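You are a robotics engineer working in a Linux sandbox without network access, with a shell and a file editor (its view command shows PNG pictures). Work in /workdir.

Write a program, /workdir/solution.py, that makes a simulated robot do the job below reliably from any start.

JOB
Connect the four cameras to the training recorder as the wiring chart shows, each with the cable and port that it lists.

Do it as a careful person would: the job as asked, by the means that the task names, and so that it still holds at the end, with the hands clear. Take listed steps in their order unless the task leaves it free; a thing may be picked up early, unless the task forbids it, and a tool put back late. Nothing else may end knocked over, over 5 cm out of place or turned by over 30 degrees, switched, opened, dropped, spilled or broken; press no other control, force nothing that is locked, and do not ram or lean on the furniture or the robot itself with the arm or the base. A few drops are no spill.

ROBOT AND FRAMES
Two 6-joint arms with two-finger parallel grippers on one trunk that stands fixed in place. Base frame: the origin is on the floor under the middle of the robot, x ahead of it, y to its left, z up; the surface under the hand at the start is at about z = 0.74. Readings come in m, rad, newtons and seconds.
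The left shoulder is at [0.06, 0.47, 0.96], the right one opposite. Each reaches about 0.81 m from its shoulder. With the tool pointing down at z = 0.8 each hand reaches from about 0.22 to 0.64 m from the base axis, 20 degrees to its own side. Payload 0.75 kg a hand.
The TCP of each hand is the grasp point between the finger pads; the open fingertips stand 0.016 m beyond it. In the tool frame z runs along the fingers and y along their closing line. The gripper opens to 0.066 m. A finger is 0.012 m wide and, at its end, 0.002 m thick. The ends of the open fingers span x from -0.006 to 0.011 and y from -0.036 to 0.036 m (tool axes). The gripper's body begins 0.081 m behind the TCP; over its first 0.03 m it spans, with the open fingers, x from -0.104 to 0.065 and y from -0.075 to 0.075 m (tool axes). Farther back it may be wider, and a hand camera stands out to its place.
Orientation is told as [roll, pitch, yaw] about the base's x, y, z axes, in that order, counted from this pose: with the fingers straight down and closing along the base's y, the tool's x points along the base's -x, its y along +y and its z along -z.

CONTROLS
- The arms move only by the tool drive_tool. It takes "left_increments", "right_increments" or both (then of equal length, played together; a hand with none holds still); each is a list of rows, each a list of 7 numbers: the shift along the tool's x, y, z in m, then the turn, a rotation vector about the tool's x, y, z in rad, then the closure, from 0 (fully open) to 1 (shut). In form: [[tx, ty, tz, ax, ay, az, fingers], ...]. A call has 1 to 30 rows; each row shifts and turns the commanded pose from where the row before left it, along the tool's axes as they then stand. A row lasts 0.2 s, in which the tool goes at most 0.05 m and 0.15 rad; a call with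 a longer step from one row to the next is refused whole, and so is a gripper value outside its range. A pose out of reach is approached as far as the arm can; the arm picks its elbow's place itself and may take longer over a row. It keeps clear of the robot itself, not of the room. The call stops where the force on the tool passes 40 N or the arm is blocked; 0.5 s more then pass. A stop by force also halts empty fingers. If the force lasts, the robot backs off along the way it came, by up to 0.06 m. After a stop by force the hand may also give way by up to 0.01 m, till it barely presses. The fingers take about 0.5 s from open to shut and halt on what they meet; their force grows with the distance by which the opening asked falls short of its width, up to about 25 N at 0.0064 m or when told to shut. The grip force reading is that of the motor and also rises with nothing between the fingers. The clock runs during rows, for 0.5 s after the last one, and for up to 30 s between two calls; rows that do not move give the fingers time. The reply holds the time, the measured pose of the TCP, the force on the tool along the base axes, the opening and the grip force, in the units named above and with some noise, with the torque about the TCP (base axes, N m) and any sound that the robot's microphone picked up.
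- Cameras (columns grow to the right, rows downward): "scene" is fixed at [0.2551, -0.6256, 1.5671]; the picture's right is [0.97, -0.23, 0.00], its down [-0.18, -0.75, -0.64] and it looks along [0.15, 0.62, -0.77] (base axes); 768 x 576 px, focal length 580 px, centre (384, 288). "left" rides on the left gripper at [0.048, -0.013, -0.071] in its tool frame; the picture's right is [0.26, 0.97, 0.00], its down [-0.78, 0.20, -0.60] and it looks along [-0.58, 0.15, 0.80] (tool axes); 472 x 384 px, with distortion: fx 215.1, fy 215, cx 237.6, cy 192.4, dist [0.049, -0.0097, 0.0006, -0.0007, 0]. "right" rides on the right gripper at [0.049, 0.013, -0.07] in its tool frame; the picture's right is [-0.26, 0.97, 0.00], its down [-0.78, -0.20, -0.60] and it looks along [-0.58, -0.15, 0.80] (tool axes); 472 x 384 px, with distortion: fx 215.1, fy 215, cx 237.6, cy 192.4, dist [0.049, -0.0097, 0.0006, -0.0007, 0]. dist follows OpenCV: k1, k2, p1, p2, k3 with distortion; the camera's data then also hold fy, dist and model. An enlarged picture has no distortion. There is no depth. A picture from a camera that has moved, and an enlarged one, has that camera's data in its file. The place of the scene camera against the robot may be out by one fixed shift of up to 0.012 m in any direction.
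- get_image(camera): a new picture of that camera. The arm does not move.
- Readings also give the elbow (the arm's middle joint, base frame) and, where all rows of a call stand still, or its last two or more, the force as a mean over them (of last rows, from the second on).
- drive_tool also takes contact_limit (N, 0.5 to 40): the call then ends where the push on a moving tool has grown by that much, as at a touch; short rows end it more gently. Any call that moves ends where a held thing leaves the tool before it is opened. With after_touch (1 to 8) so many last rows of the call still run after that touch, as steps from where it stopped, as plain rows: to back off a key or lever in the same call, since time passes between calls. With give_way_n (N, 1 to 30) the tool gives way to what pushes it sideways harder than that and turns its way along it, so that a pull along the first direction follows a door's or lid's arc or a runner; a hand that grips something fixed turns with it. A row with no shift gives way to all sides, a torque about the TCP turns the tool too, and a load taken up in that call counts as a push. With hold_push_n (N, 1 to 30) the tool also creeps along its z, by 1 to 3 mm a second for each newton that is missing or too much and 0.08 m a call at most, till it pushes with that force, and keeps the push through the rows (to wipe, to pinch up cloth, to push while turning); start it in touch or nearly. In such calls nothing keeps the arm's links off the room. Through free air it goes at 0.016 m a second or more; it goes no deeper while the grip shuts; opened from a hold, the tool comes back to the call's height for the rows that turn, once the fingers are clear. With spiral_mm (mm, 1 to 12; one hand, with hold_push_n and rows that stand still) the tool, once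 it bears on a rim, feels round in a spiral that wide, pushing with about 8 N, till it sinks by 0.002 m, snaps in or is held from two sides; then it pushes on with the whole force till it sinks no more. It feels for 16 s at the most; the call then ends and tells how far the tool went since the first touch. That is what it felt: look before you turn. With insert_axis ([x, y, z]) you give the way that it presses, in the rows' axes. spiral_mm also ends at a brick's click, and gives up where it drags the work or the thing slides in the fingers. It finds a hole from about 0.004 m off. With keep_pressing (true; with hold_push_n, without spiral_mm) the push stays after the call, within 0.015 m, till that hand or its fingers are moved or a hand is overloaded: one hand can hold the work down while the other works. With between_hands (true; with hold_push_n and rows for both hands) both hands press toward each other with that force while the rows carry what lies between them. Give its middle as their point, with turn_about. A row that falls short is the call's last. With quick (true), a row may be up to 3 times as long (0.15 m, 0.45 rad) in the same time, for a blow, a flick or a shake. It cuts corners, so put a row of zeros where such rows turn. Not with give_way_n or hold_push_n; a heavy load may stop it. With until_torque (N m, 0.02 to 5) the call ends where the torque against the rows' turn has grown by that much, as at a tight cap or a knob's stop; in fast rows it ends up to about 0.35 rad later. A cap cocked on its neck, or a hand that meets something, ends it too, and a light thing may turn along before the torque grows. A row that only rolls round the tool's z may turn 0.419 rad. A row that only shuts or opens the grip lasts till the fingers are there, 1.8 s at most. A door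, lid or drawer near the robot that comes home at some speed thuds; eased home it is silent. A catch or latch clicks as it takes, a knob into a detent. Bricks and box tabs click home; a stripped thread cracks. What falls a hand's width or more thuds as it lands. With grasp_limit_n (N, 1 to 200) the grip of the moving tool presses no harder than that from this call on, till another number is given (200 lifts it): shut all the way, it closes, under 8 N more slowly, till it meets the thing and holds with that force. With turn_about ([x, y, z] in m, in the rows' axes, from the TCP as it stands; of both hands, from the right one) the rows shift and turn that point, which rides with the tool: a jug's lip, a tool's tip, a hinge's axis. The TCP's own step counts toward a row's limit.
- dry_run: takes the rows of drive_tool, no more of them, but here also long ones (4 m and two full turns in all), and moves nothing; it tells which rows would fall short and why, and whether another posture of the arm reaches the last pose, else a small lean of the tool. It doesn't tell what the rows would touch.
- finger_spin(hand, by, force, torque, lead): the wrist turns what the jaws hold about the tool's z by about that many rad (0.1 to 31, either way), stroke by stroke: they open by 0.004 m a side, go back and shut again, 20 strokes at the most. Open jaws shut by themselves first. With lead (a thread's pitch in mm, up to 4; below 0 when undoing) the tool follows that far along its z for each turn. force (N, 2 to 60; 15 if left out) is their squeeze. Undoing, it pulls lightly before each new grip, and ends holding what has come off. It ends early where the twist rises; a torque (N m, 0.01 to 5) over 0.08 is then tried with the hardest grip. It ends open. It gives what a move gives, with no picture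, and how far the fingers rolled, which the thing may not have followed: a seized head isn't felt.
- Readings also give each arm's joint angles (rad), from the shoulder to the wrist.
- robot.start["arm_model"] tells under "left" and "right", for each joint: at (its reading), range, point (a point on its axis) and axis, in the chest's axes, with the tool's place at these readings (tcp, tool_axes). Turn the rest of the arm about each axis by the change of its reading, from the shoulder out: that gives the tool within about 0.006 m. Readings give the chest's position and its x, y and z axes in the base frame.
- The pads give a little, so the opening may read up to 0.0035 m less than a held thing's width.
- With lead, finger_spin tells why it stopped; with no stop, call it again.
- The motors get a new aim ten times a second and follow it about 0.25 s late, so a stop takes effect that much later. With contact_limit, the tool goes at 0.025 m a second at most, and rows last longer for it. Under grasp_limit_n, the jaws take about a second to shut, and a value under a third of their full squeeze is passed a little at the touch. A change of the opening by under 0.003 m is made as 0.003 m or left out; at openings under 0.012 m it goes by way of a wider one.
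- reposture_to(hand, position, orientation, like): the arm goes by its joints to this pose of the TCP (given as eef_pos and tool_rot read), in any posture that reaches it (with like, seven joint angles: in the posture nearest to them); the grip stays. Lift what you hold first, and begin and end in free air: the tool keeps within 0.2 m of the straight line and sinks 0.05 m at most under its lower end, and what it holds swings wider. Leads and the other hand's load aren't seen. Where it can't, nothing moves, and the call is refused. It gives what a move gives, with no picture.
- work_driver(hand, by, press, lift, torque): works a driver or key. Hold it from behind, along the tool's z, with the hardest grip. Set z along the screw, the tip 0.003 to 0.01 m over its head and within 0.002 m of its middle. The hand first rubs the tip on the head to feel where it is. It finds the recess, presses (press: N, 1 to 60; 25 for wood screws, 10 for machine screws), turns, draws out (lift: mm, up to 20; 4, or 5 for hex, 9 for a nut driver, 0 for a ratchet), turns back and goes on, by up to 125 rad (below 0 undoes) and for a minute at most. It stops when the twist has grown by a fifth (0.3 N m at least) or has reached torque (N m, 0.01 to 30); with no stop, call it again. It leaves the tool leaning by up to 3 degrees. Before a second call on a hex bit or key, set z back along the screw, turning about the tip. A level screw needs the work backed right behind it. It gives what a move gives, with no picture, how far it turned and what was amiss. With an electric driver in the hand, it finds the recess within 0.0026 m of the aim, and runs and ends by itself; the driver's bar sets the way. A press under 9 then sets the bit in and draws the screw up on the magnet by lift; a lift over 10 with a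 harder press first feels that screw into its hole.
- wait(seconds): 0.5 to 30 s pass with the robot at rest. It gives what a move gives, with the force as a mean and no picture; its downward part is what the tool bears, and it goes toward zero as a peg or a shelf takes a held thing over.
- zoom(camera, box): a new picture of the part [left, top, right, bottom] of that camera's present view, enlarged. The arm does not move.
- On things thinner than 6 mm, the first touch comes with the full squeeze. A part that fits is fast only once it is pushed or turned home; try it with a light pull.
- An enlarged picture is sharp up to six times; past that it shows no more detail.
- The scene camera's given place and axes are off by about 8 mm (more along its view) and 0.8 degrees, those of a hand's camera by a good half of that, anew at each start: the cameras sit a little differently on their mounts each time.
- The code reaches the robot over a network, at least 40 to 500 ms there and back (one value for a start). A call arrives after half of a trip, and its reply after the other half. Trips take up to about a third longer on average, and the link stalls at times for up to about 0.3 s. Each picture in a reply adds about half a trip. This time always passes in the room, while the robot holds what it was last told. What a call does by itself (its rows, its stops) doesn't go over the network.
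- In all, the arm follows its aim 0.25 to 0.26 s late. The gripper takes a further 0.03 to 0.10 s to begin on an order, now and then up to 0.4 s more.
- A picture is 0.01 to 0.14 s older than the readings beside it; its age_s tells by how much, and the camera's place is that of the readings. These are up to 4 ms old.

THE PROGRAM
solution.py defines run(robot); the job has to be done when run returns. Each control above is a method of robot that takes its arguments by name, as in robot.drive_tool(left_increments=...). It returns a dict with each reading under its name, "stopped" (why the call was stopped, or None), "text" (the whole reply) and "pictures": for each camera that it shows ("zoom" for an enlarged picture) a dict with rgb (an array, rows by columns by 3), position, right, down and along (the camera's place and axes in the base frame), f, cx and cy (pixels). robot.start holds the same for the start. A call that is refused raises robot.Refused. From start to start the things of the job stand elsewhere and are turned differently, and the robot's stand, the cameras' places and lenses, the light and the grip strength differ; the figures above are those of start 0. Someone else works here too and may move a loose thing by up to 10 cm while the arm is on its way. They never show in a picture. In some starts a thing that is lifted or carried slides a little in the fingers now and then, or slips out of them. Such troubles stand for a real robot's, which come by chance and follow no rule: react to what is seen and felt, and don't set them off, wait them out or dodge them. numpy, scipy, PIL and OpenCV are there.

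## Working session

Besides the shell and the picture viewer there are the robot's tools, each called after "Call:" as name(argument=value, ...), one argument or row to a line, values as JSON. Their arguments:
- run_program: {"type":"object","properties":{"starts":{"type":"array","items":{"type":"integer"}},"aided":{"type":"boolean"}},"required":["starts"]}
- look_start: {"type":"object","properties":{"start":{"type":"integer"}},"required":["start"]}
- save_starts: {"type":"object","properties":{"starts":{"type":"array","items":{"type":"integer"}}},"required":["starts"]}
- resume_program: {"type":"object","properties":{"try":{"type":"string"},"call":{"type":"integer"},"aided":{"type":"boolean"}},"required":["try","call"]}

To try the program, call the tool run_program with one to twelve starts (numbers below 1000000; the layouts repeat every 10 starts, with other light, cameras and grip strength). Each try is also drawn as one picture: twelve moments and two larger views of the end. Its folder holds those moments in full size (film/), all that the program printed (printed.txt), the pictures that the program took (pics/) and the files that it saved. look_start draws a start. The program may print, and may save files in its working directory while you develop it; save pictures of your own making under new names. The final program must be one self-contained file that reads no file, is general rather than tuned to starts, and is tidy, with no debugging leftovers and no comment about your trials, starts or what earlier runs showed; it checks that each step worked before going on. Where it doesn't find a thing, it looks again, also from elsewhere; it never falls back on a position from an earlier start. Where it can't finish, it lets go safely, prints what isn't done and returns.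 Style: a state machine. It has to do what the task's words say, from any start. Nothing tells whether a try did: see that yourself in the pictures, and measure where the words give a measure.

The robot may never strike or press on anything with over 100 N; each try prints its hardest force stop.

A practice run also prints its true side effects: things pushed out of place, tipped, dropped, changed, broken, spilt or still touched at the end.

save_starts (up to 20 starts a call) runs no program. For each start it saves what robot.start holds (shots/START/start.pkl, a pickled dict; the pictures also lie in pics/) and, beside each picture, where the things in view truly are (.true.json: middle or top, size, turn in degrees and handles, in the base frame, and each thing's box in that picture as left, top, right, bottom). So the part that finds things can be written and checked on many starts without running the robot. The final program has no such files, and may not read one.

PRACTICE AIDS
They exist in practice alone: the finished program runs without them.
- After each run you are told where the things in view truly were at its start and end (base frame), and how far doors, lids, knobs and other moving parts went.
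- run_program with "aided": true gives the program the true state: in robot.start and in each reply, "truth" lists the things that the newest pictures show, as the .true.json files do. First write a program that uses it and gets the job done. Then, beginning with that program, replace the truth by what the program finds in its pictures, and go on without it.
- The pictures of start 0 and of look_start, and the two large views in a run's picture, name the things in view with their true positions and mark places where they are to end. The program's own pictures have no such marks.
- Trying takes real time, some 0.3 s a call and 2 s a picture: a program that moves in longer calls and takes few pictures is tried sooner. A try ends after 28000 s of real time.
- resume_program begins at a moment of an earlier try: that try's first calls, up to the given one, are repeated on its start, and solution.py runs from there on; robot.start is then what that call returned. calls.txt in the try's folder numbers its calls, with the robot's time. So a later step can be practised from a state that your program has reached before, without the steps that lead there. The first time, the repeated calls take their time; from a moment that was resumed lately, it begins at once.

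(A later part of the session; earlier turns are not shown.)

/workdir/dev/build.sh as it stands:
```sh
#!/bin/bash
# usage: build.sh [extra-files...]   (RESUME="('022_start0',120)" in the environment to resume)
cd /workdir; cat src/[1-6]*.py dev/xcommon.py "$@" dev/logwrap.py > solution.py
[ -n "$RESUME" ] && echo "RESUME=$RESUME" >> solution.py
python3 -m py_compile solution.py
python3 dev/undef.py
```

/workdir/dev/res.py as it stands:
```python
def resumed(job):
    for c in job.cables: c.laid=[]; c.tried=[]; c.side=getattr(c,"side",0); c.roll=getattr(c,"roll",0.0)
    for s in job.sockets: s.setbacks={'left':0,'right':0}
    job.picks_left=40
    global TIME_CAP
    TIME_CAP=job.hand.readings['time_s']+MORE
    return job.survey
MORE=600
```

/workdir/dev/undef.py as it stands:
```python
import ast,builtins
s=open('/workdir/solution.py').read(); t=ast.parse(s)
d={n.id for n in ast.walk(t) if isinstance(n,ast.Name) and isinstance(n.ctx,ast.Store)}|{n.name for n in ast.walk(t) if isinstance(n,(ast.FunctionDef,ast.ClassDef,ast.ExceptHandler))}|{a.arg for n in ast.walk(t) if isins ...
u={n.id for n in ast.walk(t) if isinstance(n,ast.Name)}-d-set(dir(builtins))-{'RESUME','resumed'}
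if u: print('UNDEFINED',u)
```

```bash
cd /workdir; cat src/60_job.py
```

```text
# ---------------------------------------------------------------- the job

CABLE_COUNT = 4
MOST_PICKS, MOST_TUCKS = 80, 8
CARRY_Z = TABLE_Z + 0.085
LIGHT_PINCH = 3
LOOKOUTS = ((0.49, 0.3), (0.49, 0.04), (0.49, -0.3), (0.49, -0.1), (0.52, 0.2), (0.53, 0.37),
            (0.52, -0.2), (0.53, -0.37), (0.55, 0.01))
WAGGING = (0.02, 0.045, 0, -0.045, -0.02, 0.02, 0.045, 0, -0.045, 0)


class Job:
    """The state machine: each state is a method that returns the next one, or None at the end."""

    def __init__(self, robot):
        readings = dict(robot.start)
        self.hands = [Hand(robot, side, readings) for side in ('left', 'right')]
        self.hand = self.hands[0]
        self.cables, self.sockets, self.sights, self.views = [], [], [], []
        self.lookouts = list(LOOKOUTS)
        self.pick = self.held = self.target = None
        self.picks_left, self.tucks_left, self.tries_left = MOST_PICKS, MOST_TUCKS, 0
        self.face_depth, self.leaning = 0.0, None

    def run(self):
        state = self.calibrate
        while state:
            checkpoint(self, state)  #D
            state = state()

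    # ------------------------------------------------------------ helpers

    def park(self, hand):
        return hand.go(tool_pose([0.27, 0.4 * hand.sign, 1.08]))

    def use(self, hand):
        if hand is not self.hand:
            self.park(self.hand)
        self.hand = hand
        return hand

    def plan(self, sightings):
        return [pick for sighting in sightings for pick in plan_picks(sighting, self.hands, self.views)]

    @property
    def devices(self):
        return [box for socket in self.sockets if socket.pose for box in socket.boxes]

    def note_sockets(self, view, seen, shift, angle):
        """Add what a picture shows of the sockets, to within so much (m, rad), to what is known."""
        for socket, pose in seen.items():
            socket.pose = socket.pose or pose
            self.sights.append(Sight(self.hand, view, socket, pose, shift, angle))
        if seen:
            reconcile(self.hands, self.sights)
        self.note_obstacles()

    def note_obstacles(self):
        for hand in self.hands:
            hand.obstacles = [STAND] + self.devices

    @property
    def tip(self):
        """The held plug's tip in the socket's frame: depth, aside and up, in mm."""
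        return (self.target.inverse @ self.hand.pose @ self.held)(NOSE_TIP) / MM

    def aimed(self, depth, aside, up):
        """The tool's pose that puts the tip there."""
        return at_socket(self.target, self.held, depth * MM, aside * MM, up * MM)

    def push(self, poses, inward, upward=0.0):
        """Follow the poses with the tip pushing (N); False if the arm was stopped."""
        return self.hand.follow(poses, self.target.R @ [inward, 0, upward], self.held(NOSE_TIP), 0) is not None

    def shove(self, way, limit, done):
        """Wag the plug inward (way 1) or outward (-1) until done(), with more force, up to limit(), where it stalls."""
        force = 5
        for _ in range(20):
            if done() or force > limit():
                break
            depth, aside, up = self.tip
            self.push([self.aimed(depth + way * 0.45 * (k + 1), aside, up) @ Pose(R=turn(Z * wag * 0.6))
                       for k, wag in enumerate(WAGGING[:5] + (0,))], way * force)
            dbg('shove', way * force, np.round(self.tip, 1), np.round(self.target.step_to(self.hand.pose @ self.held)[3:] / DEG, 1), self.hand.readings[self.hand.side + '_ft_force'])  #D
            force += 1 if way * (self.tip[0] - depth) > 1.6 else 4
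        self.hand.relax()
        return done()

    def well_held(self):
        """Whether the fingers hold the boot squarely by its sides, so that it can be plugged in."""
        offset = self.pick.grip.held.step_to(self.held)
        return (abs(self.hand.width - BOOT_WIDTH + MM) < 1.3 * MM and abs(offset[3]) < 5 * DEG and offset[2] > -4 * MM
                and self.pick.grip.tilt == self.pick.final.tilt and insertion_cost(self.hand, self.pick.socket, self.held) < np.inf)

    def fit_held(self, view, least_share, wide=False):
        """Measure how the plug sits between the fingers; True if it shows there."""
        model = plug_model(self.pick.cable, view.near_finger)
        starts = [np.zeros(6)]
        if wide:
            starts += [np.r_[x * MM, 0, z * MM, 0, pitch, 0] for x, z, pitch in lattice([-5, 0, 5], [0, -4], [-0.25, 0, 0.25, 0.5])]
            starts += [np.r_[0, 0, 0, roll, 0, 0] for roll in (-0.75, -0.4, 0.4, 0.75, 1.57)]
            starts += [self.held.step_to(self.pick.grip.tool.inverse)]
        fit = max((fit_edges(view, model, view.tool @ self.held.nudged(start), [3 * MM] * 3 + [0.08, 0.15, 0.08],
                             (14, 10, 7, 5, 3, 2, 2)) for start in starts), key=lambda fit: fit.count)
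        dbg('held', fit.count, round(fit.share, 2), fmt(self.pick.grip.held.inverse @ view.tool.inverse @ fit.pose), 'w', self.hand.width)  #D
        shot(view, 'held', fit.pose)  #D
        if fit.share < 0.7 and not wide:
            return self.fit_held(view, least_share, True)
        if fit.share < least_share or fit.count < 40:
            return False
        self.held = view.tool.inverse @ fit.pose
        return True

    def measure_loose(self, rough, zoom, shift, span):
        """Measure the picked cable's plug near a rough pose, and note its roll. Gives the picture, the pose that
        the plug would have if it lay flat at its height, and its pitch; None if it does not show."""
        cable = self.pick.cable
        view = self.hand.look(rough(BOOT_MIDDLE), zoom)
        fit = fit_plug(view, cable, rough, shift, span)
        dbg('lying' if zoom < 3 else 'high', fit.count, round(fit.share, 2), fmt(fit.pose))  #D
        shot(view, 'lying' if zoom < 3 else 'high', fit.pose)  #D
        if fit.share < 0.35:
            return None
        cable.roll = roll_of(fit.pose)
        flat = level(fit.pose(BOOT_MIDDLE) - Z * on_edge(cable.roll), fit.pose.heading) @ Pose(-BOOT_MIDDLE)
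        return view, flat, np.clip(-fit.pose.R[2, 0], -0.3, 0.3)

    def fit_lying(self, shift, span):
        """Measure the plug just below the fingers anew; the picture, or None if it does not show."""
        pick, measured = self.pick, self.measure_loose(self.pick.plug, 2.8, shift, span)
        if measured is None:
            return None
        view, flat, pitch = measured
        pick.plug = flat @ pitched(pitch) if can_take(self.hand, flat @ pitched(pitch), pick.grip, 0) else flat
        return view

    def look_down(self, point):
        """A picture of the bench around a point, from high above it; None if the hand does not get there."""
        hand = self.hand
        lean = np.arctan2(max(0.08 - point[1] * hand.sign, -0.02), 0.4)
        hand.open_to(FULL_OPENING, 0)
        if not hand.go(hand.vantage(point - Y * hand.sign * 0.05, 0.42, 10 * DEG, 0, lean + 7 * DEG)):
            return None
        return hand.look(point + X * 0.03, 2.0)

    def pinch_cable(self, cable, spot, grip):
        """Come down on a stretch of cable in steps, finding it anew, and pinch it.
        Gives its pose and the tool's, or None if the fingers do not hold it."""
        hand = self.hand
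        spot, over, down = (spot @ Pose(BOOT_MIDDLE), *(Pose(-BOOT_MIDDLE) @ grip.placed(opening) for opening in (0.02, 4 * MM)))
        for height, reach in ((0.05, 0.015), (0.018, 0.007)):
            hand.open_to(0.02 if height < 0.03 else FULL_OPENING, 0)
            if not hand.go((spot @ over).shifted(Z * height)):
                return None
            view = hand.look(spot.t, 2.4)
            spot = find_cable(view, cable, spot, reach)
            shot(view, 'tug', *[spot @ Pose(-BOOT_MIDDLE)] if spot else [])  #D
            if spot is None:
                return None
        tool = spot @ over
        hand.place(tool.shifted(Z * 0.011), 1.5 * MM, 2)
        hand.place(tool.shifted(-Z * 2 * MM), 2 * MM, 2)
        if grip.roll:
            tool = spot @ down
            hand.follow([tool.shifted(-Z * 2 * MM)], -Z * 3, rest=0)
        hand.pinch()
        dbg('tug width', hand.width, hand.readings[hand.side + '_grip_force'], np.round(hand.pose.step_to(tool) * 1e3, 1))  #D
        return (spot, tool) if 1.5 * MM < hand.width < 9 * MM else None

    def open_gently(self):
        """Open the fingers in small steps, so that they push no other cable aside, and raise them."""
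        if self.hand.width < 0.022:
            self.hand.open_to(0.018)
            self.hand.open_to(0.024)
        self.hand.glide(self.hand.pose.shifted(Z * 0.02))

    def leave(self):
        """Let go and take the fingers out from among the cables."""
        self.open_gently()
        self.hand.glide(backed(self.hand.pose, 0.03), 0.02)

    def set_down(self, places, takers):
        """Bring the plug down at the best of the places, if possible rolled back toward lying flat, and where it suits
        one of the takers, each a hand with a grip. Gives the place, and whether it got there."""
        hand = self.hand
        roll = 0 if self.pick.tail else self.pick.grip.held.step_to(self.held)[3]
        best = np.clip(roll, -35 * DEG, 35 * DEG)
        ways = sorted(((cost + 3 * abs(mended - best) + 9 * (not wanted), place, mended, wanted) for cost, place in places
                       for mended in {best, 0} for wanted in (takers, [])), key=lambda way: way[0])
        cost, place, mended, _ = next((way for way in ways if can_leave(hand, self.held @ rolled(way[2] - roll), way[1], way[3])),
                                      (0, self.pick.plug, 0, []))
        say('lay down', 'back' if place is self.pick.plug else '', fmt(place), 'cost', round(cost, 1), 'mend', round(mended / DEG), len(_))  #D
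        tool = (place @ (self.held @ rolled(mended - roll)).inverse).shifted(Z * (MM + 8 * MM * abs(mended)))
        return place, hand.go(tool.shifted(Z * 0.02), CARRY_Z - 0.02) and hand.glide(tool, 6 * MM)

    # ------------------------------------------------------------ getting to know the place

    def calibrate(self):
        self.park(self.hands[1])
        for hand in self.hands:
            self.use(hand).open_to(FULL_OPENING)
            for x, y, z in ((0.33, 0.12, 0.93), (0.3, 0.25, 0.88), (0.33, 0.04, 0.88), (0.3, 0.4, 0.9)):
                if hand.go(tool_pose([x, y * hand.sign, z], 0, -12 * DEG)) and hand.calibrate():
                    break
            dbg('calibrated', hand.side, fmt(hand.offset), hand.white)  #D
        return self.read_chart

    def read_chart(self):
        """Both hands look at the chart; its level bars also tell how each is twisted."""
        rows = []
        for hand in self.hands[::-1]:
            self.use(hand)
            for y, z in ((0, 0.995), (0, 0.95), (0, 1.05), (0.1, 1.0), (-0.1, 1.0), (0, 0.9), (0, 1.12)):
                if not hand.go(hand.vantage(np.array([0.7, y, z]), 0.48, 88 * DEG)):
                    continue
                seen, slants = chart_rows(hand.look(np.array([0.7, y, z - 0.04]), 1.5))
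                rows += [row for row in seen if all(abs(wrap(row[1] - known[1])) > 10 * DEG for known in rows)]
                dbg('chart', hand.side, np.array([row[1] for row in seen]) / DEG, np.array(slants) / DEG)  #D
                if len(slants) > 1:
                    tool, J = hand.chain.forward(hand.joints)
                    hand.bias[5] -= np.median(slants) * (J[3:, 5] @ tool.R[:, 2])
                    if len(rows) >= CABLE_COUNT:
                        break
        self.cables = [Cable(row, [other[1] for other in rows]) for row in rows]
        self.sockets = [socket for cable in self.cables for socket in cable.sockets]
        return self.find_devices if len(rows) > 1 else self.finish

    def find_devices(self):
        """Look along the bench until every socket has shown."""
        while self.lookouts and not all(socket.pose for socket in self.sockets):
            point = np.array([*self.lookouts.pop(0), SOCKET_Z + 0.01])
            hand = self.use(self.hands[int(point[1] < 0)])
            if not hand.go(hand.vantage(point, 0.34, 57 * DEG)):
                continue
            for aside in (Y * 0.08, -Y * 0.08):
                view = hand.look(point + aside, 2.4)
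                faces = [Pose(point + aside + X * depth) for depth in (-0.05, 0, 0.05)]
                seen = identify_sockets(view, self.sockets, faces, (0.16, 0.05))
                dbg('far', point[1], [socket.name for socket in seen])  #D
                self.note_sockets(view, seen, 12 * MM, 4 * DEG)
        return self.measure_sockets

    def measure_sockets(self):
        """Each hand looks closely, from two sides, at the cameras' sockets and the recorder's ports on its side."""
        wanted = [socket for socket in self.sockets if socket.pose and not socket.measured]
        for hand in self.hands[::-1]:
            looked = set()
            for socket in sorted(wanted, key=lambda s: -s.pose.t[1] * hand.sign):
                for wish in (20, -20) if socket.pose.t[1] * hand.sign > -0.1 else ():
                    for pose in islice(hand.close_vantages(socket.pose.t, wish * hand.sign), 0, 9, 3):
                        if (socket, wish) in looked or not self.use(hand).go(pose):
                            continue
                        view = hand.look(socket.pose(Z * (-0.008 if socket.framed else 0.012)), 2.3)
                        seen = identify_sockets(view, self.sockets, [socket.pose], (0.06, 0.035))
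                        dbg('near', hand.side, [(s.name, fmt(p)) for s, p in seen.items()])  #D
                        self.note_sockets(view, seen, 0.7 * MM, 0.6 * DEG)
                        for other in seen:
                            other.measured = True
                            looked.add((other, wish))
        dbg('sockets', [(s.name, fmt(s.pose)) for s in self.sockets if s.pose])  #D
        for socket in self.sockets:
            socket.pose = socket.pose if socket.measured else None
        self.sights = [sight for sight in self.sights if sight.socket.measured]
        return self.find_devices if self.lookouts and not all(s.measured for s in self.sockets) else self.survey

    # ------------------------------------------------------------ fetching a plug

    def survey(self):
        """Look over the bench and choose the next plug. The cameras come first, so that no loose end is dragged
        under the recorder's leads, and first of all those whose cables might be swept over the bench's front edge."""
        cables = [cable for cable in self.cables if cable.open_sockets]
        if self.hand.readings['time_s'] > globals().get('TIME_CAP', 1400): return self.finish  #D
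        if not cables or self.picks_left <= 0:
            return self.check_stand
        self.picks_left -= 1
        self.note_obstacles()
        middle = np.mean([socket.pose.t[0] for socket in self.sockets if socket.pose]) - 0.17
        due = [cable.open_sockets[0] for cable in cables]
< truncated lines 281-317 >
...e.t - pick.plug.t))[:1]
        shot(view, 'hover', *[s.pose for s in sightings])  #D
        dbg('hover', [round(s.doubt, 1) for s in sightings])  #D
        for sighting in sightings:
            measured = self.measure_loose(sighting.pose, 4, 5 * MM, 4)
            sighting.pose = measured[1] if measured else sighting.pose
        picks = self.plan(sightings)
        if not picks:
            pick.tail = None
            return self.let_go
        self.pick = min(picks, key=lambda other: other.cost + 1.5 * (other.hand is not hand))
        self.tries_left -= 1
        shift, angle = pick.hover.distance(self.pick.hover)
        if self.pick.tail:
            return self.tug
        if self.pick.hand is not hand or ((angle > 0.7 or shift > 0.08) and self.tries_left > 0):
            return self.approach if self.tries_left >= 0 else self.let_go
        return self.grasp

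    def tug(self):
        """Pinch the cable behind a plug that cannot be taken itself, and draw the plug out along it.
        The pinch is so light that a cable that is fast somewhere slides through it."""
        pick, hand = self.pick, self.use(self.pick.hand)
        say('tug', pick.socket.name, hand.side, pick.tail, pick.grip.name, np.round(pick.plug.t[:2], 3), fmt(pick.spot), round(pick.cost, 1))  #D
        pinched = self.pinch_cable(pick.cable, pick.spot, pick.grip)
        if pinched is None:
            return self.let_go
        spot, tool = pinched
        pick.socket.begun = True
        self.held = tool.inverse @ spot @ Pose(X * pick.tail * 0.01 - CONE_END)
        hand.glide(tool.shifted(Z * 6 * MM))
        hand.pinch(LIGHT_PINCH)
        way = [tool.shifted(Z * 0.008 - spot.R[:, 0] * back) for back in np.arange(0, 0.081, 0.01)]
        hand.move(list(takewhile(hand.can, way)) or way[:1])
        pick.plug = level((hand.pose @ self.held).t, spot.heading)
        return self.lay_down

    def grasp(self):
        """Come down on the plug in steps, measuring it anew, and pinch it."""
        pick, hand, grip = self.pick, self.hand, self.pick.grip
        dbg('grasp', pick.socket.name, grip.name, fmt(pick.plug))  #D
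        if not hand.go(backed(pick.plug @ grip.tool, 0.045)):
            return self.let_go
        view = self.fit_lying(0.015, 12)
        if view is None:
            return self.let_go
        covered, opening, back = grip.fitted(view, other_things(view, pick.cable, pick.plug), pick.plug)
        tool = grip.placed(opening, back, pick.cable.roll)
        dbg('opening', opening, back, covered)  #D
        hand.open_to(opening, 0)
        if not hand.glide((pick.plug @ tool).shifted(Z * 0.014)) or self.fit_lying(5 * MM, 4) is None:
            return self.let_go
        hand.place((pick.plug @ tool).shifted(Z * 0.011), 1.5 * MM, 2)
        hand.place(pick.plug @ tool, 1.5 * MM, 2)
        dbg('down', np.round(hand.pose.step_to(pick.plug @ tool) * 1e3, 1))  #D
        if hand.pose.distance(pick.plug @ tool)[0] > 4 * MM:
            hand.glide((pick.plug @ tool).shifted(Z * 7 * MM))
            hand.open_to(grip.span + 3 * MM)
            hand.glide(pick.plug @ tool, 3 * MM)
            hand.relax()
            dbg('down again', np.round(hand.pose.step_to(pick.plug @ tool) * 1e3, 1))  #D
        if grip.roll:
            hand.follow([pick.plug @ grip.placed(BOOT_WIDTH - 3 * MM, back, pick.cable.roll)], -Z * 3, rest=0)
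        hand.pinch()
        self.held = grip.held @ Pose(X * back) @ rolled(np.round((pick.cable.roll - grip.roll) / (90 * DEG)) * 90 * DEG)
        return self.lift

    def lift(self):
        """Raise the plug, out from under the stand first, and see how it is held."""
        hand = self.hand
        dbg('width', hand.width)  #D
        if hand.width < 7 * MM:
            return self.let_go
        self.pick.socket.begun = True
        out = X * max(0, STAND_X + 0.03 - (hand.pose @ self.held)(NOSE_TIP)[0])
        hand.move([hand.pose.shifted(out * share + Z * up) for share, up in ((0.5, 0.006), (1, 0.012), (1, 0.025))])
        seen = self.fit_held(hand.look((hand.pose @ self.held)(-X * 8 * MM), 4), 0.45)
        self.tries_left = 4
        if not self.pick.final:
            return self.lay_down
        return self.carry if seen and self.well_held() else self.regrip

    def regrip(self):
        """Set the plug down and take it anew. One that a twisted cable would roll over stays lightly pinched
        and pressed on the bench while the fingers slide over it."""
        pick, hand = self.pick, self.hand
        pick.regrips_left -= 1
        if pick.regrips_left < 0 or hand.width < BOOT_HEIGHT or abs(pick.grip.held.step_to(self.held)[3]) > 60 * DEG:
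            return self.lay_down
        say('regrip')  #D
        place, reached = self.set_down(nearby_places(pick, self.views), [(hand, pick.final)])
        if not reached:
            return self.let_go
        pick.plug, pick.grip = level(np.r_[(hand.pose @ self.held).t[:2], LYING_Z], place.heading), pick.final
        if abs(pick.cable.roll) < 22 * DEG:
            self.open_gently()
            hand.open_to(FULL_OPENING, 0)
            return self.grasp
        hand.pinch(LIGHT_PINCH)
        hand.follow(hand.pose.line_to((pick.plug @ pick.grip.tool).shifted(-Z * MM), 2 * MM, 0.06), -Z * 6, rest=2)
        dbg('slid', np.round(hand.pose.step_to(pick.plug @ pick.grip.tool) / np.repeat([MM, DEG], 3), 1), hand.width)  #D
        hand.relax()
        hand.pinch()
        self.held = pick.grip.held
        return self.lift

    def lay_down(self):
        """Put the plug where it is easier to take, for this hand or the other."""
        place, _ = self.set_down(resting_places(self.pick, self.views), next_takers(self.pick, self.hands))
        self.pick.cable.laid.append(place.t)
        return self.let_go

    def give_up(self):
        """This hand does not get the plug in as it holds it now."""
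        say('give up')  #D
        self.pick.socket.setbacks[self.hand.side] += 1
        return self.lay_down

    def let_go(self):
        """Leave the plug; a way that has left it where it was will not be the first choice again."""
        say('let go')  #D
        self.pick.cable.tried.append((self.pick.origin, self.pick.tail))
        self.leave()
        return self.survey

    # ------------------------------------------------------------ plugging in

    def carry(self):
        hand = self.hand
        self.target = self.pick.socket.pose
        if hand.go(at_socket(self.target, self.held, -0.04, 0, 0.01), CARRY_Z):
            return self.align
        return self.give_up

    def align(self):
        """Close in on the socket, low and a little to its side so that the camera sees both it and the plug."""
        hand, socket = self.hand, self.pick.socket
        self.tries_left -= 1
        for gap, aside in ((26, 6), (11, 4)):
            if not hand.glide(self.aimed(-gap, -aside * hand.sign, -3)):
                return self.give_up
            view = hand.look(((hand.pose @ self.held).t + self.target.t) / 2, 3.4)
            if hand.width < 7 * MM:
                return self.let_go
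            if gap > 20 and not self.fit_held(view, 0.55):
                return self.give_up
            if gap > 20 and not self.well_held():
                return self.regrip
            plug = view.tool @ self.held
            hidden = view.fingers | grow(view.mask(plug(NOSE), plug(BOOT)) | view.coloured & (view.saturation > 0.3), 3)
            places = match_sockets(view, self.target, socket.framed, hidden, [(gap / 2 + 2) * MM] * 2)
            fit = fit_edges(view, socket_model(socket.framed, hidden), places[0][1],
                            [8 * MM] * 3 + [0.015] * 3, (6, 4, 3, 2)) if places else Fit(self.target)
            dbg('socket', places and round(places[0][0], 2), fit.count, round(fit.share, 2), fmt(fit.pose), 'tip', np.round((fit.pose.inverse @ plug)(NOSE_TIP) * 1e3, 1))  #D
            shot(view, 'align', plug, socket=fit.pose)  #D
            if fit.share > 0.6:
                self.note_sockets(view, {socket: fit.pose}, 0.4 * MM, 10 * DEG)
                self.target = Pose(self.sights[-1].pose.t, socket.pose.R)
            elif gap > 20:
                return self.align if self.tries_left > 0 else self.give_up
        return self.enter

    def enter(self):
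        """Touch the face just above the socket, and wag the tip down over it until it slips in."""
        hand = self.hand
        hand.heard, self.face_depth = '', 0.0
        hand.move([self.aimed(-8, 0, 6.5), self.aimed(-5.5, 0, 5.5), self.aimed(-3, 0, 4.5)])
        trace = [self.tip]  #D
        if hand.follow([self.aimed(-0.5, 0, 4), self.aimed(1.2, 0, 3.5)], rest=0) is None:
            return self.withdraw
        trace += [self.tip]  #D
        self.push([self.aimed(1.2, 0, 3.5)], 2.5)
        trace += [self.tip]  #D
        self.face_depth = np.clip(self.tip[0], -1.5, 2.8)
        for goal in (-0.3, -0.3, -1.3, 1.2):
            depth, aside, up = self.tip
            if depth > self.face_depth + (1.8 if up < 2.5 else 4):
                break
            self.push([self.aimed(self.face_depth + 1.2 * share, aside * (1 - share), up + (goal - up) * share)
                       @ Pose(R=turn(Z * wag)) for share, wag in zip(np.linspace(0.1, 1, 10), WAGGING)],
                      2.5, np.clip(goal - up, -0.5, 0.5))
            trace += [self.tip]  #D
        dbg('enter', *np.round(trace, 1))  #D
        return self.seat

    def seat(self):
        """Push straight on until the latch is heard; hard only where the plug is well in."""
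        home = self.shove(1, lambda: np.clip(3 * (self.tip[0] - self.face_depth), 8, 30) * (self.tip[0] < 24),
                          lambda: 'snap' in self.hand.heard or 'click' in self.hand.heard)
        if home:
            self.shove(1, lambda: 22, lambda: self.tip[0] - self.face_depth > SEATED_DEPTH / MM - 0.8)
            depth, aside, up = self.tip
            self.push([self.aimed(depth + step, aside, up) for step in (1, 2)], 8)
            dbg('pressed', np.round(self.tip, 1))  #D
            self.hand.relax()
        return self.release if home else self.withdraw

    def withdraw(self):
        """Draw the plug back for another try."""
        hand = self.hand
        say('not home', np.round(self.tip, 1))  #D
        shot(hand.look(self.target.t, 4), 'stuck', hand.pose @ self.held, socket=self.target)  #D
        if not self.shove(-1, lambda: 30, lambda: self.tip[0] < self.face_depth + 2):
            self.tries_left -= 1
            return self.seat if self.tries_left > 0 else self.let_go
        hand.follow(hand.pose.line_to(self.aimed(-12, *self.tip[1:]), 4 * MM, 0.1))
        return self.align if self.tries_left > 0 else self.give_up

    def release(self):
        hand, socket = self.hand, self.pick.socket
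        say('home', socket.name, np.round(self.tip, 1), 'face', round(self.face_depth, 1))  #D
        socket.filled, socket.cable.laid, socket.cable.roll = True, [], 0.0
        hand.open_to(0.024)
        hand.follow(hand.pose.line_to(backed(hand.pose, 0.03), 0.01, 0.1) + [backed(hand.pose, 0.05), backed(hand.pose, 0.07)])
        return self.survey

    # ------------------------------------------------------------ ending

    def check_stand(self):
        """Look back along the foot of the stand for a loop of cable that leans on it."""
        self.note_obstacles()
        for hand in sorted(self.hands, key=lambda hand: hand is not self.hand):
            point = STAND_FOOT + Y * 0.16 * hand.sign
            poses = (hand.vantage(point, distance, slope * DEG, heading * DEG)
                     for heading, distance, slope in product((180, 160, -160, 140, -140), (0.24, 0.2), (68, 60)))
            self.use(hand).open_to(FULL_OPENING, 0)
            if not any(hand.go(pose) for pose in islice((pose for pose in poses if hand.can(pose, 0.012)), 4)):
                continue
            view = hand.look(point, 1.1)
            shot(view, 'back')  #D
            for cable in self.cables:
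                apex = leaning_point(view, cable)
                if apex is not None:
                    self.leaning = cable, apex
                    return self.tuck if self.tucks_left > 0 else self.inspect
        self.leaning = None
        return self.inspect

    def tuck(self):
        """Draw a leaning loop off the stand by one of its legs, and let it back, low, into the gap underneath."""
        (cable, apex), self.tucks_left = self.leaning, self.tucks_left - 1
        hand = self.use(self.hands[int(apex[1] < 0)])
        view = self.look_down(np.array([STAND_X + 0.08, apex[1], TABLE_Z]))
        ways = leg_pinches(view, cable, hand, apex) if view else []
        if not ways:
            return self.check_stand
        _, spot, grip = min(ways, key=lambda way: way[0])
        say('tuck', cable.name, fmt(spot), grip.name)  #D
        shot(view, 'tuck', spot)  #D
        cable.tried.append((spot.t, None))
        pinched = self.pinch_cable(cable, spot, grip)
        if pinched:
            spot, tool = pinched
            away = spot.R[:, 0] * np.sign(spot.R[0, 0])
            dipped = Pose(spot.t + Z * 2 * MM, turn(np.cross(away, Z) * 10 * DEG)) @ tool.shifted(-spot.t)
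            hand.relax()
            for backs in ((0.01, 0.02, 0.03, 0.04), np.arange(0.035, -0.001, -0.005)):
                hand.move(list(takewhile(lambda pose: hand.can(pose, 0), (dipped.shifted(away * back) for back in backs))) or [hand.pose])
        self.leave()
        return self.check_stand

    def inspect(self):
        """See that every plug is still in its socket."""
        unchecked = [socket for socket in self.sockets if socket.filled]
        for socket in sorted(unchecked, key=lambda s: -s.pose.t[1] * self.hand.sign):
            hand = self.hands[int(socket.pose.t[1] < 0)]
            for pose in islice(hand.close_vantages(socket.pose.t), 0, 12, 3):
                if socket in unchecked and self.use(hand).go(pose):
                    hand.open_to(FULL_OPENING)
                    view = hand.look(socket.pose(BOOT_MIDDLE), 2.0)
                    shot(view, 'inspect', socket.pose)  #D
                    unchecked = [other for other in unchecked if not shows_plug(view, other)]
        for socket in unchecked:
            say('unplugged', socket.name)  #D
            socket.filled = False
        return self.survey if any(cable.open_sockets for cable in self.cables) and self.picks_left > 0 else self.finish

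    def finish(self):
        for hand in self.hands:
            self.park(hand)
        if len(self.cables) < CABLE_COUNT:
            print(f'Not done: only {len(self.cables)} rows of the chart could be read.')
        for socket in self.sockets:
            if not socket.filled:
                print(f'Not done: {socket.name} is not connected.')
        if self.leaning:
            print(f'Not done: the {self.leaning[0].name} cable may still lean on the stand.')


def run(robot):
    Job(robot).run()
```

```bash
cd /workdir; sed -n 278,322p src/60_job.py; cat src/55_plan.py
```

```text
        self.note_obstacles()
        middle = np.mean([socket.pose.t[0] for socket in self.sockets if socket.pose]) - 0.17
        due = [cable.open_sockets[0] for cable in cables]
        due = [socket for socket in due if socket.begun] or [socket for socket in due if not socket.framed] or due
        self.views, picks, own = [], [], self.hand.sign
        for x, y in ((0, 0.11), (0, -0.11), (-0.1, 0), (0.08, 0), (0, 0.34), (-0.1, 0.25), (0, 0.55),
                     (0, -0.34), (-0.1, -0.25), (0, -0.55)):
            point = np.array([middle + x, y * own, TABLE_Z])
            self.use(self.hands[int(point[1] < 0)] if abs(y) > 0.2 else self.hand)
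            view = self.look_down(point)
            if view is None:
                continue
            self.views.append(view)
            sightings = [plug for cable in cables for plug in loose_plugs(self.views, cable, self.devices)]
            dbg('survey', self.hand.side, x, y * own, [(s.cable.name, round(s.doubt, 1), *np.round(s.pose.t[:2], 3), round(s.pose.heading / DEG)) for s in sightings])  #D
            shot(self.views[-1], 'survey', *[s.pose for s in sightings])  #D
            picks += self.plan(sightings)
            if len(self.views) > 1 and any(pick.socket in due and pick.doubt < 4 for pick in picks):
                break
        else:
            picks += self.plan([end for socket in due for view in self.views for end in hidden_ends(view, socket.cable)])
            dbg('hidden', sorted({(p.cable.name, *np.round(p.origin[:2], 2)) for p in picks}))  #D
        if not picks:
            self.picks_left -= 10
            return self.inspect
        self.pick = min(picks, key=lambda pick: pick.cost)
        self.tries_left = 3
        return self.tug if self.pick.tail else self.approach

    def approach(self):
        """Hover over the plug, and plan again from the closer view."""
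        pick, hand = self.pick, self.use(self.pick.hand)
        say('pick', pick.socket.name, hand.side, pick.grip.name, f'direct{pick.final.tilt}' if pick.final else f'relay{pick.tail}', np.round(pick.plug.t[:2], 3), round(pick.plug.heading / DEG), round(pick.cost, 1))  #D
        hand.open_to(FULL_OPENING, 0)
        if not hand.go(pick.hover):
            return self.let_go
        view = hand.look(pick.plug(BOOT_MIDDLE), 1.7)
        self.views.append(view)
        sightings = sorted(loose_plugs(self.views, pick.cable, self.devices, pick.plug),
                           key=lambda sighting: np.linalg.norm(sighting.pose.t - pick.plug.t))[:1]
        shot(view, 'hover', *[s.pose for s in sightings])  #D
        dbg('hover', [round(s.doubt, 1) for s in sightings])  #D
        for sighting in sightings:
            measured = self.measure_loose(sighting.pose, 4, 5 * MM, 4)
            sighting.pose = measured[1] if measured else sighting.pose
# ---------------------------------------------------------------- choosing what to take, and how

SEATED_DEPTH = NOSE_LENGTH
HOVER = 0.11
TAILS = (1, 3, 5, 7, 9, 12, 15, 18, 22, 26)


class Grip:
    """A way to pinch a lying plug or cable: the fingers tilted along it, skewed across it and rolled
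    about it. Shutting them squares it up."""

    def __init__(self, tilt, skew=0, roll=0, best_tilt=25):
        self.tilt, self.roll, self.square = tilt, roll * DEG, skew == 0 and roll == 0
        self.R = turn(Z * skew * DEG) @ turn(X * roll * DEG) @ turn(-Y * tilt * DEG) @ FINGERS_DOWN
        self.span = BOOT_WIDTH / np.cos(skew * DEG) + 10 * MM * abs(np.tan(skew * DEG))
        self.cost = abs(tilt - best_tilt) / 12 + (abs(skew) / 18) ** 1.3 + (abs(roll) / 20) ** 1.3
        self.tool = self.placed(self.span + 10 * MM)
        self.held = self.tool.inverse if self.square else Grip(tilt).held
        self.name = (tilt, skew, roll)  #D

    def cost_at(self, roll):
        """What the grip costs on a plug that is rolled so far, or on a cable (None).
        Fingers far askew would jam on a plug's edges, and pass over a cable."""
        if roll is None:
            return self.cost + 6 * (abs(self.roll) > 20 * DEG)
        askew = abs(wrap(4 * (roll - self.roll))) / 4
        return self.cost + (askew / (14 * DEG)) ** 1.3 + 3 * (abs(roll - self.roll) > 45 * DEG) + 20 * (askew > 24 * DEG)

    def placed(self, opening, back=0.0, roll=0.0):
        """The tool, its fingertips just over the bench, in the frame that the plug would have if it were not rolled."""
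        tips = np.vstack([finger_corners(side, opening, 0)[:4] for side in (1, -1)]) @ self.R.T
        height, closing = 1.2 * MM - BOOT_HEIGHT / 2 - tips[:, 2].min(), self.R[:, 1]
        middle = BOOT_MIDDLE - X * back - tips.mean(0)
        middle += closing * closing[2] * (on_edge(roll) - height - tips[:, 2].mean()) / (1 - closing[2] ** 2)
        return Pose([middle[0], middle[1], height], self.R)

    def fitted(self, view, others, plug):
        """The opening and the place along the plug that keep the fingertips clearest of other things:
        the share of their way that is covered, the opening, and how far back from the boot's middle."""
        ways = []
        for margin, back in product((12 * MM, 9 * MM, 6 * MM), (0, 3 * MM, 6 * MM, -3 * MM * (self.tilt > 22))):
            opening = self.span + margin
            sweep = lattice(np.linspace(-6.5, 6.5, 7) * MM, np.linspace(-1, 1, 25) * (opening / 2 + 3.5 * MM), [0]) @ self.R.T
            covered = view.read(others, view.project(plug(sweep * [1, 1, 0] + BOOT_MIDDLE - [back, 0, 2 * MM]))).mean()
            ways.append((covered + 3 * abs(back) - 3 * margin, covered, opening, back))
        return min(ways)[1:]


PLUG_GRIPS = [Grip(tilt, skew, roll) for tilt, skew, roll in product(
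    (25, 32, 40, 21, 17, 8, -5, -20, -35), (0, 15, -15, 30, -30, 42, -42, 54, -54), (0, 9, -9, 17, -17, 26, -26, 35, -35, 44, -44))
    if abs(tilt) + abs(roll) < 68]
CABLE_GRIPS = [Grip(*angles, 8) for angles in product((8, 25, -12, -30), (0, 25, -25), (0, 12, -12, 24, -24, 36, -36))]


def backed(tool, distance):
    return tool @ Pose(-Z * distance)


def at_socket(socket_pose, held, depth, aside=0.0, up=0.0):
    """The tool's pose that puts the held plug's tip that deep into a socket."""
    return socket_pose @ Pose([depth - NOSE_LENGTH, aside, up]) @ held.inverse


def insertion_cost(hand, socket, held, spare=0.0):
    """How awkward it is to plug in with the plug held so; infinite where the hand cannot."""
    home, before = (at_socket(socket.pose, held, depth) for depth in (SEATED_DEPTH, -0.04))
    if not (hand.can(home, spare / 2, spare) and hand.can(before, spare, spare)):
        return np.inf
    stretch = np.linalg.norm(home(-Z * WRIST_TO_TCP) - hand.chain.shoulder)
    return (100 * max(0, stretch - 0.545) + 12 * max(0, 0.25 - hand.posture(before)[4])
            + 2 * socket.setbacks[hand.side])


def inserters(socket, hands):
    """The hands and square grips that serve for a socket, with how much worse each is than the best."""
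    costs = {(hand, grip): grip.cost + insertion_cost(hand, socket, grip.held, 2 * MM)
             + sum(3 * np.isinf(insertion_cost(hand, socket, grip.held @ pitched(slip))) for slip in (-3 * DEG, 3 * DEG))
             for hand in hands for grip in PLUG_GRIPS if grip.square}
    return {way: cost - min(costs.values()) for way, cost in costs.items() if cost < np.inf}


def can_take(hand, plug, grip, spare=4 * MM):
    return all(hand.can(backed(plug @ grip.tool, distance), 3 * MM + spare, spare) for distance in (0, 0.04, HOVER))


def other_things(view, cable, plug):
    """Where the picture shows cables, other than the plug (or the stretch of cable) at that pose."""
    own = grow(view.mask(*(plug(solid) for solid in (BOOT, CONE, NOSE, STUB))), 1 + 0.7 * MM * view.scale(plug.t))
    return np.float32(view.coloured & ~(own & grow(cable.pixels(view), 2)))


class Sighting:
    """A cable's loose end, with the trail behind it and how doubtful it is: the pose of its plug or, where that
    is hidden, of the last that shows of the cable. mate is the cable's other plug, if that shows too."""

    def __init__(self, cable, pose, trail, doubt, hidden=False):
        self.cable, self.pose, self.trail, self.doubt = cable, pose, trail, doubt
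        self.hidden, self.mate = hidden, None


def on_bench(view, point):
    """Where on the bench a point above it seems to lie."""
    return view.hit(view.project(point), Z * LYING_Z, Z)


def bench_points(view, chosen):
    """The points on the bench behind those of the chosen pixels that are vivid."""
    pixels = np.argwhere((chosen & (view.saturation > VIVID) & ~view.fingers)[::3, ::3])
    return view.hit(pixels[:, ::-1] * 3, Z * LYING_Z, Z)


def loose_plugs(views, cable, devices, expected=None):
    """The cable's loose plugs that the last of the pictures shows; seated ones and mirror images are left out."""
    view, sightings = views[-1], []
    plugs = find_plugs(view, cable)
    if expected:
        plugs.append(best_heading(view, plug_evidence(view, cable), expected(BOOT_MIDDLE),
                                  expected.heading + np.arange(-12, 13, 4) * DEG, 0.015))
    seated = [on_bench(view, seat(way * BOOT_MIDDLE)) for seat in cable.seats for way in (1, -1)]
    for score, pose in plugs:
        middle = pose(BOOT_MIDDLE)
        apart = 0.008 + 0.035 * np.linalg.norm(middle - view.camera.t)
        if clearance(devices, middle[None]) < 0 or any(np.linalg.norm(middle - seat) < apart for seat in seated):
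            continue
        fit = fit_plug(view, cable, pose, 3 * MM, 0)
        if fit.share > 0.4:
            trail = max((trace_cable(seen, plug_evidence(seen, cable), pose, 28) for seen in views), key=len)
            doubt = 8 * max(0, 0.85 - score) + 10 * max(0, 0.8 - fit.share)
            sightings.append(Sighting(cable, pose, trail, doubt))
    sightings.sort(key=lambda sighting: sighting.doubt)
    sightings = [sighting for k, sighting in enumerate(sightings) if all(
        np.linalg.norm(sighting.pose(BOOT_MIDDLE) - other.pose(BOOT_MIDDLE)) > 12 * MM for other in sightings[:k])]
    sightings = sightings[:len(cable.open_sockets)]
    if len(sightings) == 2:
        sightings[0].mate, sightings[1].mate = sightings[1].pose, sightings[0].pose
    return sightings


def cable_trails(view, cable):
    """Trails along all that shows of a cable, in both directions."""
    evidence, points = plug_evidence(view, cable), bench_points(view, cable.pixels(view))
    trails = [trace_cable(view, evidence, level(point, heading * DEG) @ Pose(-CONE_END), 65)
              for point in points[::len(points) // 10 + 1] for heading in range(0, 360, 60)]
    return sorted((trail for trail in trails if len(trail) > 8), key=len, reverse=True)


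def hidden_ends(view, cable):
    """The places where the cable ends or passes out of sight, other than at a seated plug."""
    starts = [level(on_bench(view, seat(CONE_END)), seat.heading) @ Pose(-CONE_END) for seat in cable.seats]
    legs = [pose.t for start in starts for pose in trace_cable(view, plug_evidence(view, cable), start, 15)]
    legs, ends = cKDTree([np.zeros(3)] + legs), []
    for trail in cable_trails(view, cable):
        end, *back = (pose @ level([0, 0, 0], np.pi) for pose in trail[::-1])
        at_rim = view.read(view.fingers, view.project(end(FEELER + X * 0.035)), 1).max() > 0
        seated = (legs.query([pose.t for pose in back[:10]])[0] < 7 * MM).sum() > 3
        to_seat = any(np.linalg.norm(end(X * 0.07) - seat(CONE_END)) < 0.08 for seat in cable.seats)
        if not seated and all(np.linalg.norm(end.t - other.pose.t) > 0.03 for other in ends):
            ends.append(Sighting(cable, end, back[2:], 6 - len(back) / 10 + 7 * at_rim + 9 * to_seat, hidden=True))
    return sorted(ends, key=lambda end: end.doubt)[:2]


def shows_plug(view, socket):
    """Whether the picture shows the cable's plug standing in the socket."""
    if not view.inside(view.project(socket.pose(BOOT))).all():
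        return False
    own = socket.cable.pixels(view)
    boot = view.mask(socket.pose(BOOT)) & ~view.fingers & (own | ~view.coloured)
    dbg('shows', socket.name, round(own[boot].mean(), 2), boot.sum())  #D
    return boot.sum() > 500 and own[boot].mean() > 0.6


def leaning_point(view, cable):
    """Where the cable shows against the face of the stand, or None."""
    vivid = np.uint8(cable.pixels(view) & (view.saturation > 1.2 * VIVID) & ~view.fingers)
    pixels = np.argwhere(cv2.morphologyEx(vivid, cv2.MORPH_OPEN, np.ones((3, 3))))[:, ::-1]
    points = view.hit(pixels[view.ray(pixels)[:, 0] < 0], STAND_FOOT, X)
    points = points[(np.abs(points - STAND_FOOT - Z * 0.033) < [1, 0.45, 0.034]).all(1)]
    dbg('lean', cable.name, len(points), np.round(points.max(0), 3) if len(points) else '')  #D
    return np.median(points, 0) if len(points) > 15 else None


def leg_pinches(view, cable, hand, apex):
    """The ways to pinch a leg of the cable's loop a little before its apex, as (cost, spot, grip)."""
    spots = [pose @ Pose(-BOOT_MIDDLE) for trail in cable_trails(view, cable)[:4] for pose in trail[2:-2]
             if np.linalg.norm(pose.t - apex) < 0.17]
    grips = sorted((grip for grip in CABLE_GRIPS if not grip.roll), key=lambda grip: grip.cost)
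    return [(grip.cost + 30 * grip.fitted(view, other_things(view, cable, spot), spot)[0] + 3 * abs(spot.R[1, 0])
             + 50 * abs(spot(BOOT_MIDDLE)[0] - STAND_X - 0.075)
             + sum(2 * (np.linalg.norm(place - spot.t) < 0.04) for place, _ in cable.tried), spot, grip)
            for spot in spots for grip in islice((grip for grip in grips if can_take(hand, spot, grip)), 1)]


class Pick:
    """A plan to take a plug for a socket: by its boot, or by its cable so many centimetres behind it (tail).
    final is the grip with which the same hand plugs it in; without one the plug is only moved to a better place."""

    def __init__(self, sighting, socket, hand, grip, spot, tail, cost, final=None):
        self.socket, self.hand, self.grip, self.spot, self.tail, self.final = socket, hand, grip, spot, tail, final
        self.regrips_left = 2
        self.plug, self.cable, self.trail = sighting.pose, sighting.cable, [] if tail else sighting.trail
        self.origin, self.hover = self.plug.t, backed(spot @ grip.tool, HOVER)
        self.doubt = sighting.doubt + sum(1.5 + 4 * (way in (tail, None)) for place, way in self.cable.tried
                                          if np.linalg.norm(place - self.origin) < 0.03)
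        self.cost = cost + self.doubt + (tail and 4 + tail / 4) + (0 if final else 3 + 2 * len(self.cable.laid))
        self.cost += sum(socket.setbacks.values()) + 12 * np.linalg.norm(socket.pose.t - self.origin)
        ahead = self.origin[0] + (sighting.mate or self.plug).t[0]
        self.cost += 0 if socket.begun else 170 - 60 * ahead if socket.framed else 30 + 60 * ahead
        other, = (s for s in self.cable.sockets if s is not socket)
        if sighting.mate and other.pose:
            mate_on_left = self.plug.inverse(sighting.mate.t)[1] > 0
            self.cost += 8 * (mate_on_left != (other.pose.t[1] > socket.pose.t[1]))


def plan_picks(sighting, hands, views):
    """All ways to go on with a loose end toward its cable's next socket."""
    spots = {tail: sighting.trail[tail] @ Pose(-BOOT_MIDDLE) for tail in TAILS if tail < len(sighting.trail) - 1}
    socket = sighting.cable.open_sockets[0]
    ways, picks = inserters(socket, hands), []
    for tail, spot in (spots if sighting.hidden else {0: sighting.pose, **spots}).items():
        view = max(views, key=lambda view: view.scale(spot.t) * (view.read(view.fingers, view.project(spot(BOOT)), 1).max() < 1))
        others, roll = other_things(view, sighting.cable, spot), None if tail else sighting.cable.roll
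        grips = sorted(CABLE_GRIPS if tail else PLUG_GRIPS, key=lambda grip: grip.cost_at(roll))[:250]
        for hand in hands if ways else ():
            for grip in islice((grip for grip in grips if can_take(hand, spot, grip)), 1 if tail else 14):
                cost = grip.cost_at(roll) + 30 * grip.fitted(view, others, spot)[0]
                picks.append(Pick(sighting, socket, hand, grip, spot, tail, cost))
                finals = {square: more - square.cost if square.tilt == grip.tilt else more + 2
                          for (inserter, square), more in ways.items() if inserter is hand}
                if finals and not tail and abs(roll - grip.roll) < 45 * DEG:
                    final = min(finals, key=finals.get)
                    picks.append(Pick(sighting, socket, hand, grip, spot, tail, cost + finals[final], final))
    return picks


def next_takers(pick, hands):
    """The hands that serve well for the pick's socket, with the grips in which they would take the plug.
    A twisted cable rolls its plug back the same way wherever that is laid."""
    return [(hand, min((grip for grip in PLUG_GRIPS if grip.tilt == square.tilt), key=lambda grip: grip.cost_at(pick.cable.roll)))
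            for (hand, square), cost in inserters(pick.socket, hands).items() if cost < 1.2]


def room_around(pick, views):
    """A function that tells how far other cables, and the seated end of its own, stay from the plug at some place."""
    points = [np.zeros(3)] + [bench_points(view, ~pick.cable.pixels(view)) for view in views]
    for view, seat in product(views, pick.cable.seats):
        own = bench_points(view, pick.cable.pixels(view))
        points.append(own[np.linalg.norm(own - seat.t, axis=1) < 0.12])
    others, plug = cKDTree(np.vstack(points)), lattice([-0.025, -0.01, 0.01], [0], [0])
    return lambda place: others.query(place(plug))[0].min()


def resting_places(pick, views):
    """Places to leave the plug at, each with its cost: best clear, on the way to its socket, and with the cable
    drawn out straight behind it. Turning the plug the wrong way round would curl the cable up."""
    def cost(place):
        pull, shift = place(-X * 0.05) - anchor, np.linalg.norm(place.t - pick.plug.t)
        curl = abs(place.heading - chord - wrap(np.arctan2(pull[1], pull[0]) - chord)) / (40 * DEG)
        return (10 * abs(shift - 0.05) + 6 * np.linalg.norm(place.t - pick.socket.pose.t)
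                + 30 * max(0, 0.11 - np.linalg.norm(pull)) + 120 * max(0, 0.04 - room(place)) + curl * min(curl, 3)
                + sum(100 * max(0, np.linalg.norm(place.t - seat.t) - 0.45) for seat in pick.cable.seats)
                + sum(40 * max(0, 0.08 - np.linalg.norm(place.t - earlier)) for earlier in pick.cable.laid))

    trail = [pick.plug @ Pose(CONE_END)] + pick.trail[1:14]
    anchor, room = trail[-1](-X * 0.01 * (14 - len(trail))), room_around(pick, views)
    way = np.unwrap([pose.heading for pose in trail])[-1]
    chord = way + wrap(np.arctan2(*(pick.plug.t - anchor)[1::-1]) - way)
    places = [level([x, y, LYING_Z], heading * DEG) for x, y, heading in lattice(
        np.arange(0.27, 0.46, 0.02), np.arange(-0.36, 0.37, 0.02), np.arange(-120, 121, 15))]
    return [(cost(place), place) for place in places]


def nearby_places(pick, views):
    """Places to press the plug on the bench at, each with its cost: best just clear, and near where it lay."""
    room, shifts = room_around(pick, views), np.arange(-0.15, 0.151, 0.015)
    places = [(20 * np.hypot(x, y) + abs(angle) / 40, level(np.r_[pick.plug.t[:2] + [x, y], LYING_Z], pick.plug.heading + angle * DEG))
              for x, y, angle in lattice(shifts, shifts, np.arange(-90, 91, 15))]
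    return [(cost + 400 * max(0, 0.018 - room(place)), place) for cost, place in places]


def can_leave(hand, held, place, takers):
    """Whether the hand can set the plug down there, and one of the takers, if any are named, can have it."""
    tool = place @ held.inverse
    return (clearance(hand.obstacles, place(np.array([NOSE_TIP, CONE_END]) + Z * 0.025)) > 0.03
            and all(hand.can(tool.shifted(Z * z), 0.012, 4 * MM) for z in (0, 0.06))
            and (not takers or any(can_take(taker, place, grip, 0.012) for taker, grip in takers)))
```

```bash
cd /workdir; RESUME="[('045_start133',502)]" dev/build.sh dev/res.py; cat dev/xcommon.py dev/logwrap.py
```

```text
def overlay(view,name,plugs=(),socket=None,S=1.5):
    im=cv2.resize(np.uint8(np.clip(view.rgb,0,255)),None,fx=S,fy=S,interpolation=cv2.INTER_CUBIC)
    px=lambda P:np.int32(((view.project(P)+0.5)*S-0.5)*16)
    for plug in plugs:
        for s in(BOOT,CONE,NOSE): cv2.polylines(im,[cv2.convexHull(px(plug(s)))],True,(0,0,255),1,cv2.LINE_AA,4)
    if socket is not None:
        for sz in(HOLE,HOLE+2*RIM): cv2.polylines(im,[px(socket(np.array([l[0] for l in rectangle(sz)])))],True,(255,0,0),1,cv2.LINE_AA,4)
    cv2.imwrite(name+'.jpg',im[::-1,::-1,::-1])
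def fmt(p): return f'{np.round(p.t*1e3,1)} ypr {np.round(Rotation.from_matrix(p.R).as_euler("ZYX",degrees=True),1)}'


# ---- development wrapper
import pickle as _pk, time as _tm, io as _io, glob as _gl, copy as _cp, os as _os
np.set_printoptions(precision=3,suppress=True,linewidth=250,legacy='1.25')
class _Log:
    def __init__(s,r): s.r=r; s.start=r.start; s.Refused=r.Refused; s.log=[]; s.base=0; s.snaps={}
    def __getattr__(s,n):
        if n.startswith('__'): raise AttributeError(n)
        f=getattr(s.r,n)
        def g(**k):
            try: o=f(**k)
            except s.Refused as e:
                dbg('REFUSED',n,e); raise
            q={a:b for a,b in o.items() if a not in('pictures','text')}
            q['pictures']={c:{**p,'rgb':cv2.imencode('.png',p['rgb'])[1].tobytes()} for c,p in o.get('pictures',{}).items()}
            s.log.append((n,'',k,q))
            if o.get('stopped'): dbg('   [stopped]',o['stopped'][:150])
            for l in o.get('text','').split('\n'):
                if any(w in l for w in('sound','heard','click','thud','microphone','short','reach')): dbg('   [text]',l[:200])
            return o
        return g
_LOG=None
def _n(): return _LOG.base+len(_LOG.log) if _LOG else 0
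def dbg(*a):
    with open('dbg.txt','a') as f: print(f'[{_n()}]',*a,file=f)
def say(*a): dbg('##',*a)
def shot(view,name,*plugs,socket=None):
    _os.makedirs('v',exist_ok=True); overlay(view,f'v/{_n():04d}_{name}',plugs,socket)
def checkpoint(job,state):
    dbg('--',state.__name__,'t',round(job.hand.readings['time_s']),'cpu',round(_tm.process_time()))
    if state.__name__ in('survey','inspect'):
        keep=job.views,job.pick; job.views,job.pick=[],None
        for h in job.hands: h.robot=None
        rd=job.hand.readings; rd.pop('pictures',None)
        _LOG.snaps[_n()]=(state.__name__,_flat(job))
        for h in job.hands: h.robot=_LOG
        job.views,job.pick=keep
class _P(_pk.Pickler):
    def persistent_id(s,o): return o.__name__ if isinstance(o,type) and o.__name__ in globals() and globals()[o.__name__] is o and o.__module__==Job.__module__ else None
    def reducer_override(s,o):
        if type(o).__module__==Job.__module__ and not isinstance(o,type): return (object.__new__,(type(o),),o.__dict__)
        return NotImplemented
class _U(_pk.Unpickler):
    def persistent_load(s,n): return globals()[n]
def _flat(o):
    b=_io.BytesIO(); _P(b).dump(o); return b.getvalue()
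_run=run
def run(robot):
    global _LOG
    _LOG=r=_Log(robot)
    try:
        if 'RESUME' in globals():
            for RES in RESUME:
                start,log,snaps=_pk.load(open(_gl.glob(f'/workdir/runs/{RES[0]}*')[0]+'/log.pkl','rb'))
                if abs(_U(_io.BytesIO(snaps[RES[1]][1])).load().hand.readings['time_s']-robot.start['time_s'])<1.5: break
            else: raise SystemExit('no snapshot')
            r.start=start; r.base=RES[1]; name,flat=snaps[RES[1]]
            job=Job(r); old=_U(_io.BytesIO(flat)).load(); job.__dict__.update(old.__dict__)
            for h in job.hands:
                h.robot=r
                if isinstance(h.offset,np.ndarray): h.offset=Pose(h.offset)
            state=getattr(job,name)
            if 'resumed' in globals(): state=resumed(job) or None
            while state:
                checkpoint(job,state); state=state()
        else: _run(r)
    finally: _pk.dump((r.start,r.log,r.snaps),open('log.pkl','wb'))
```

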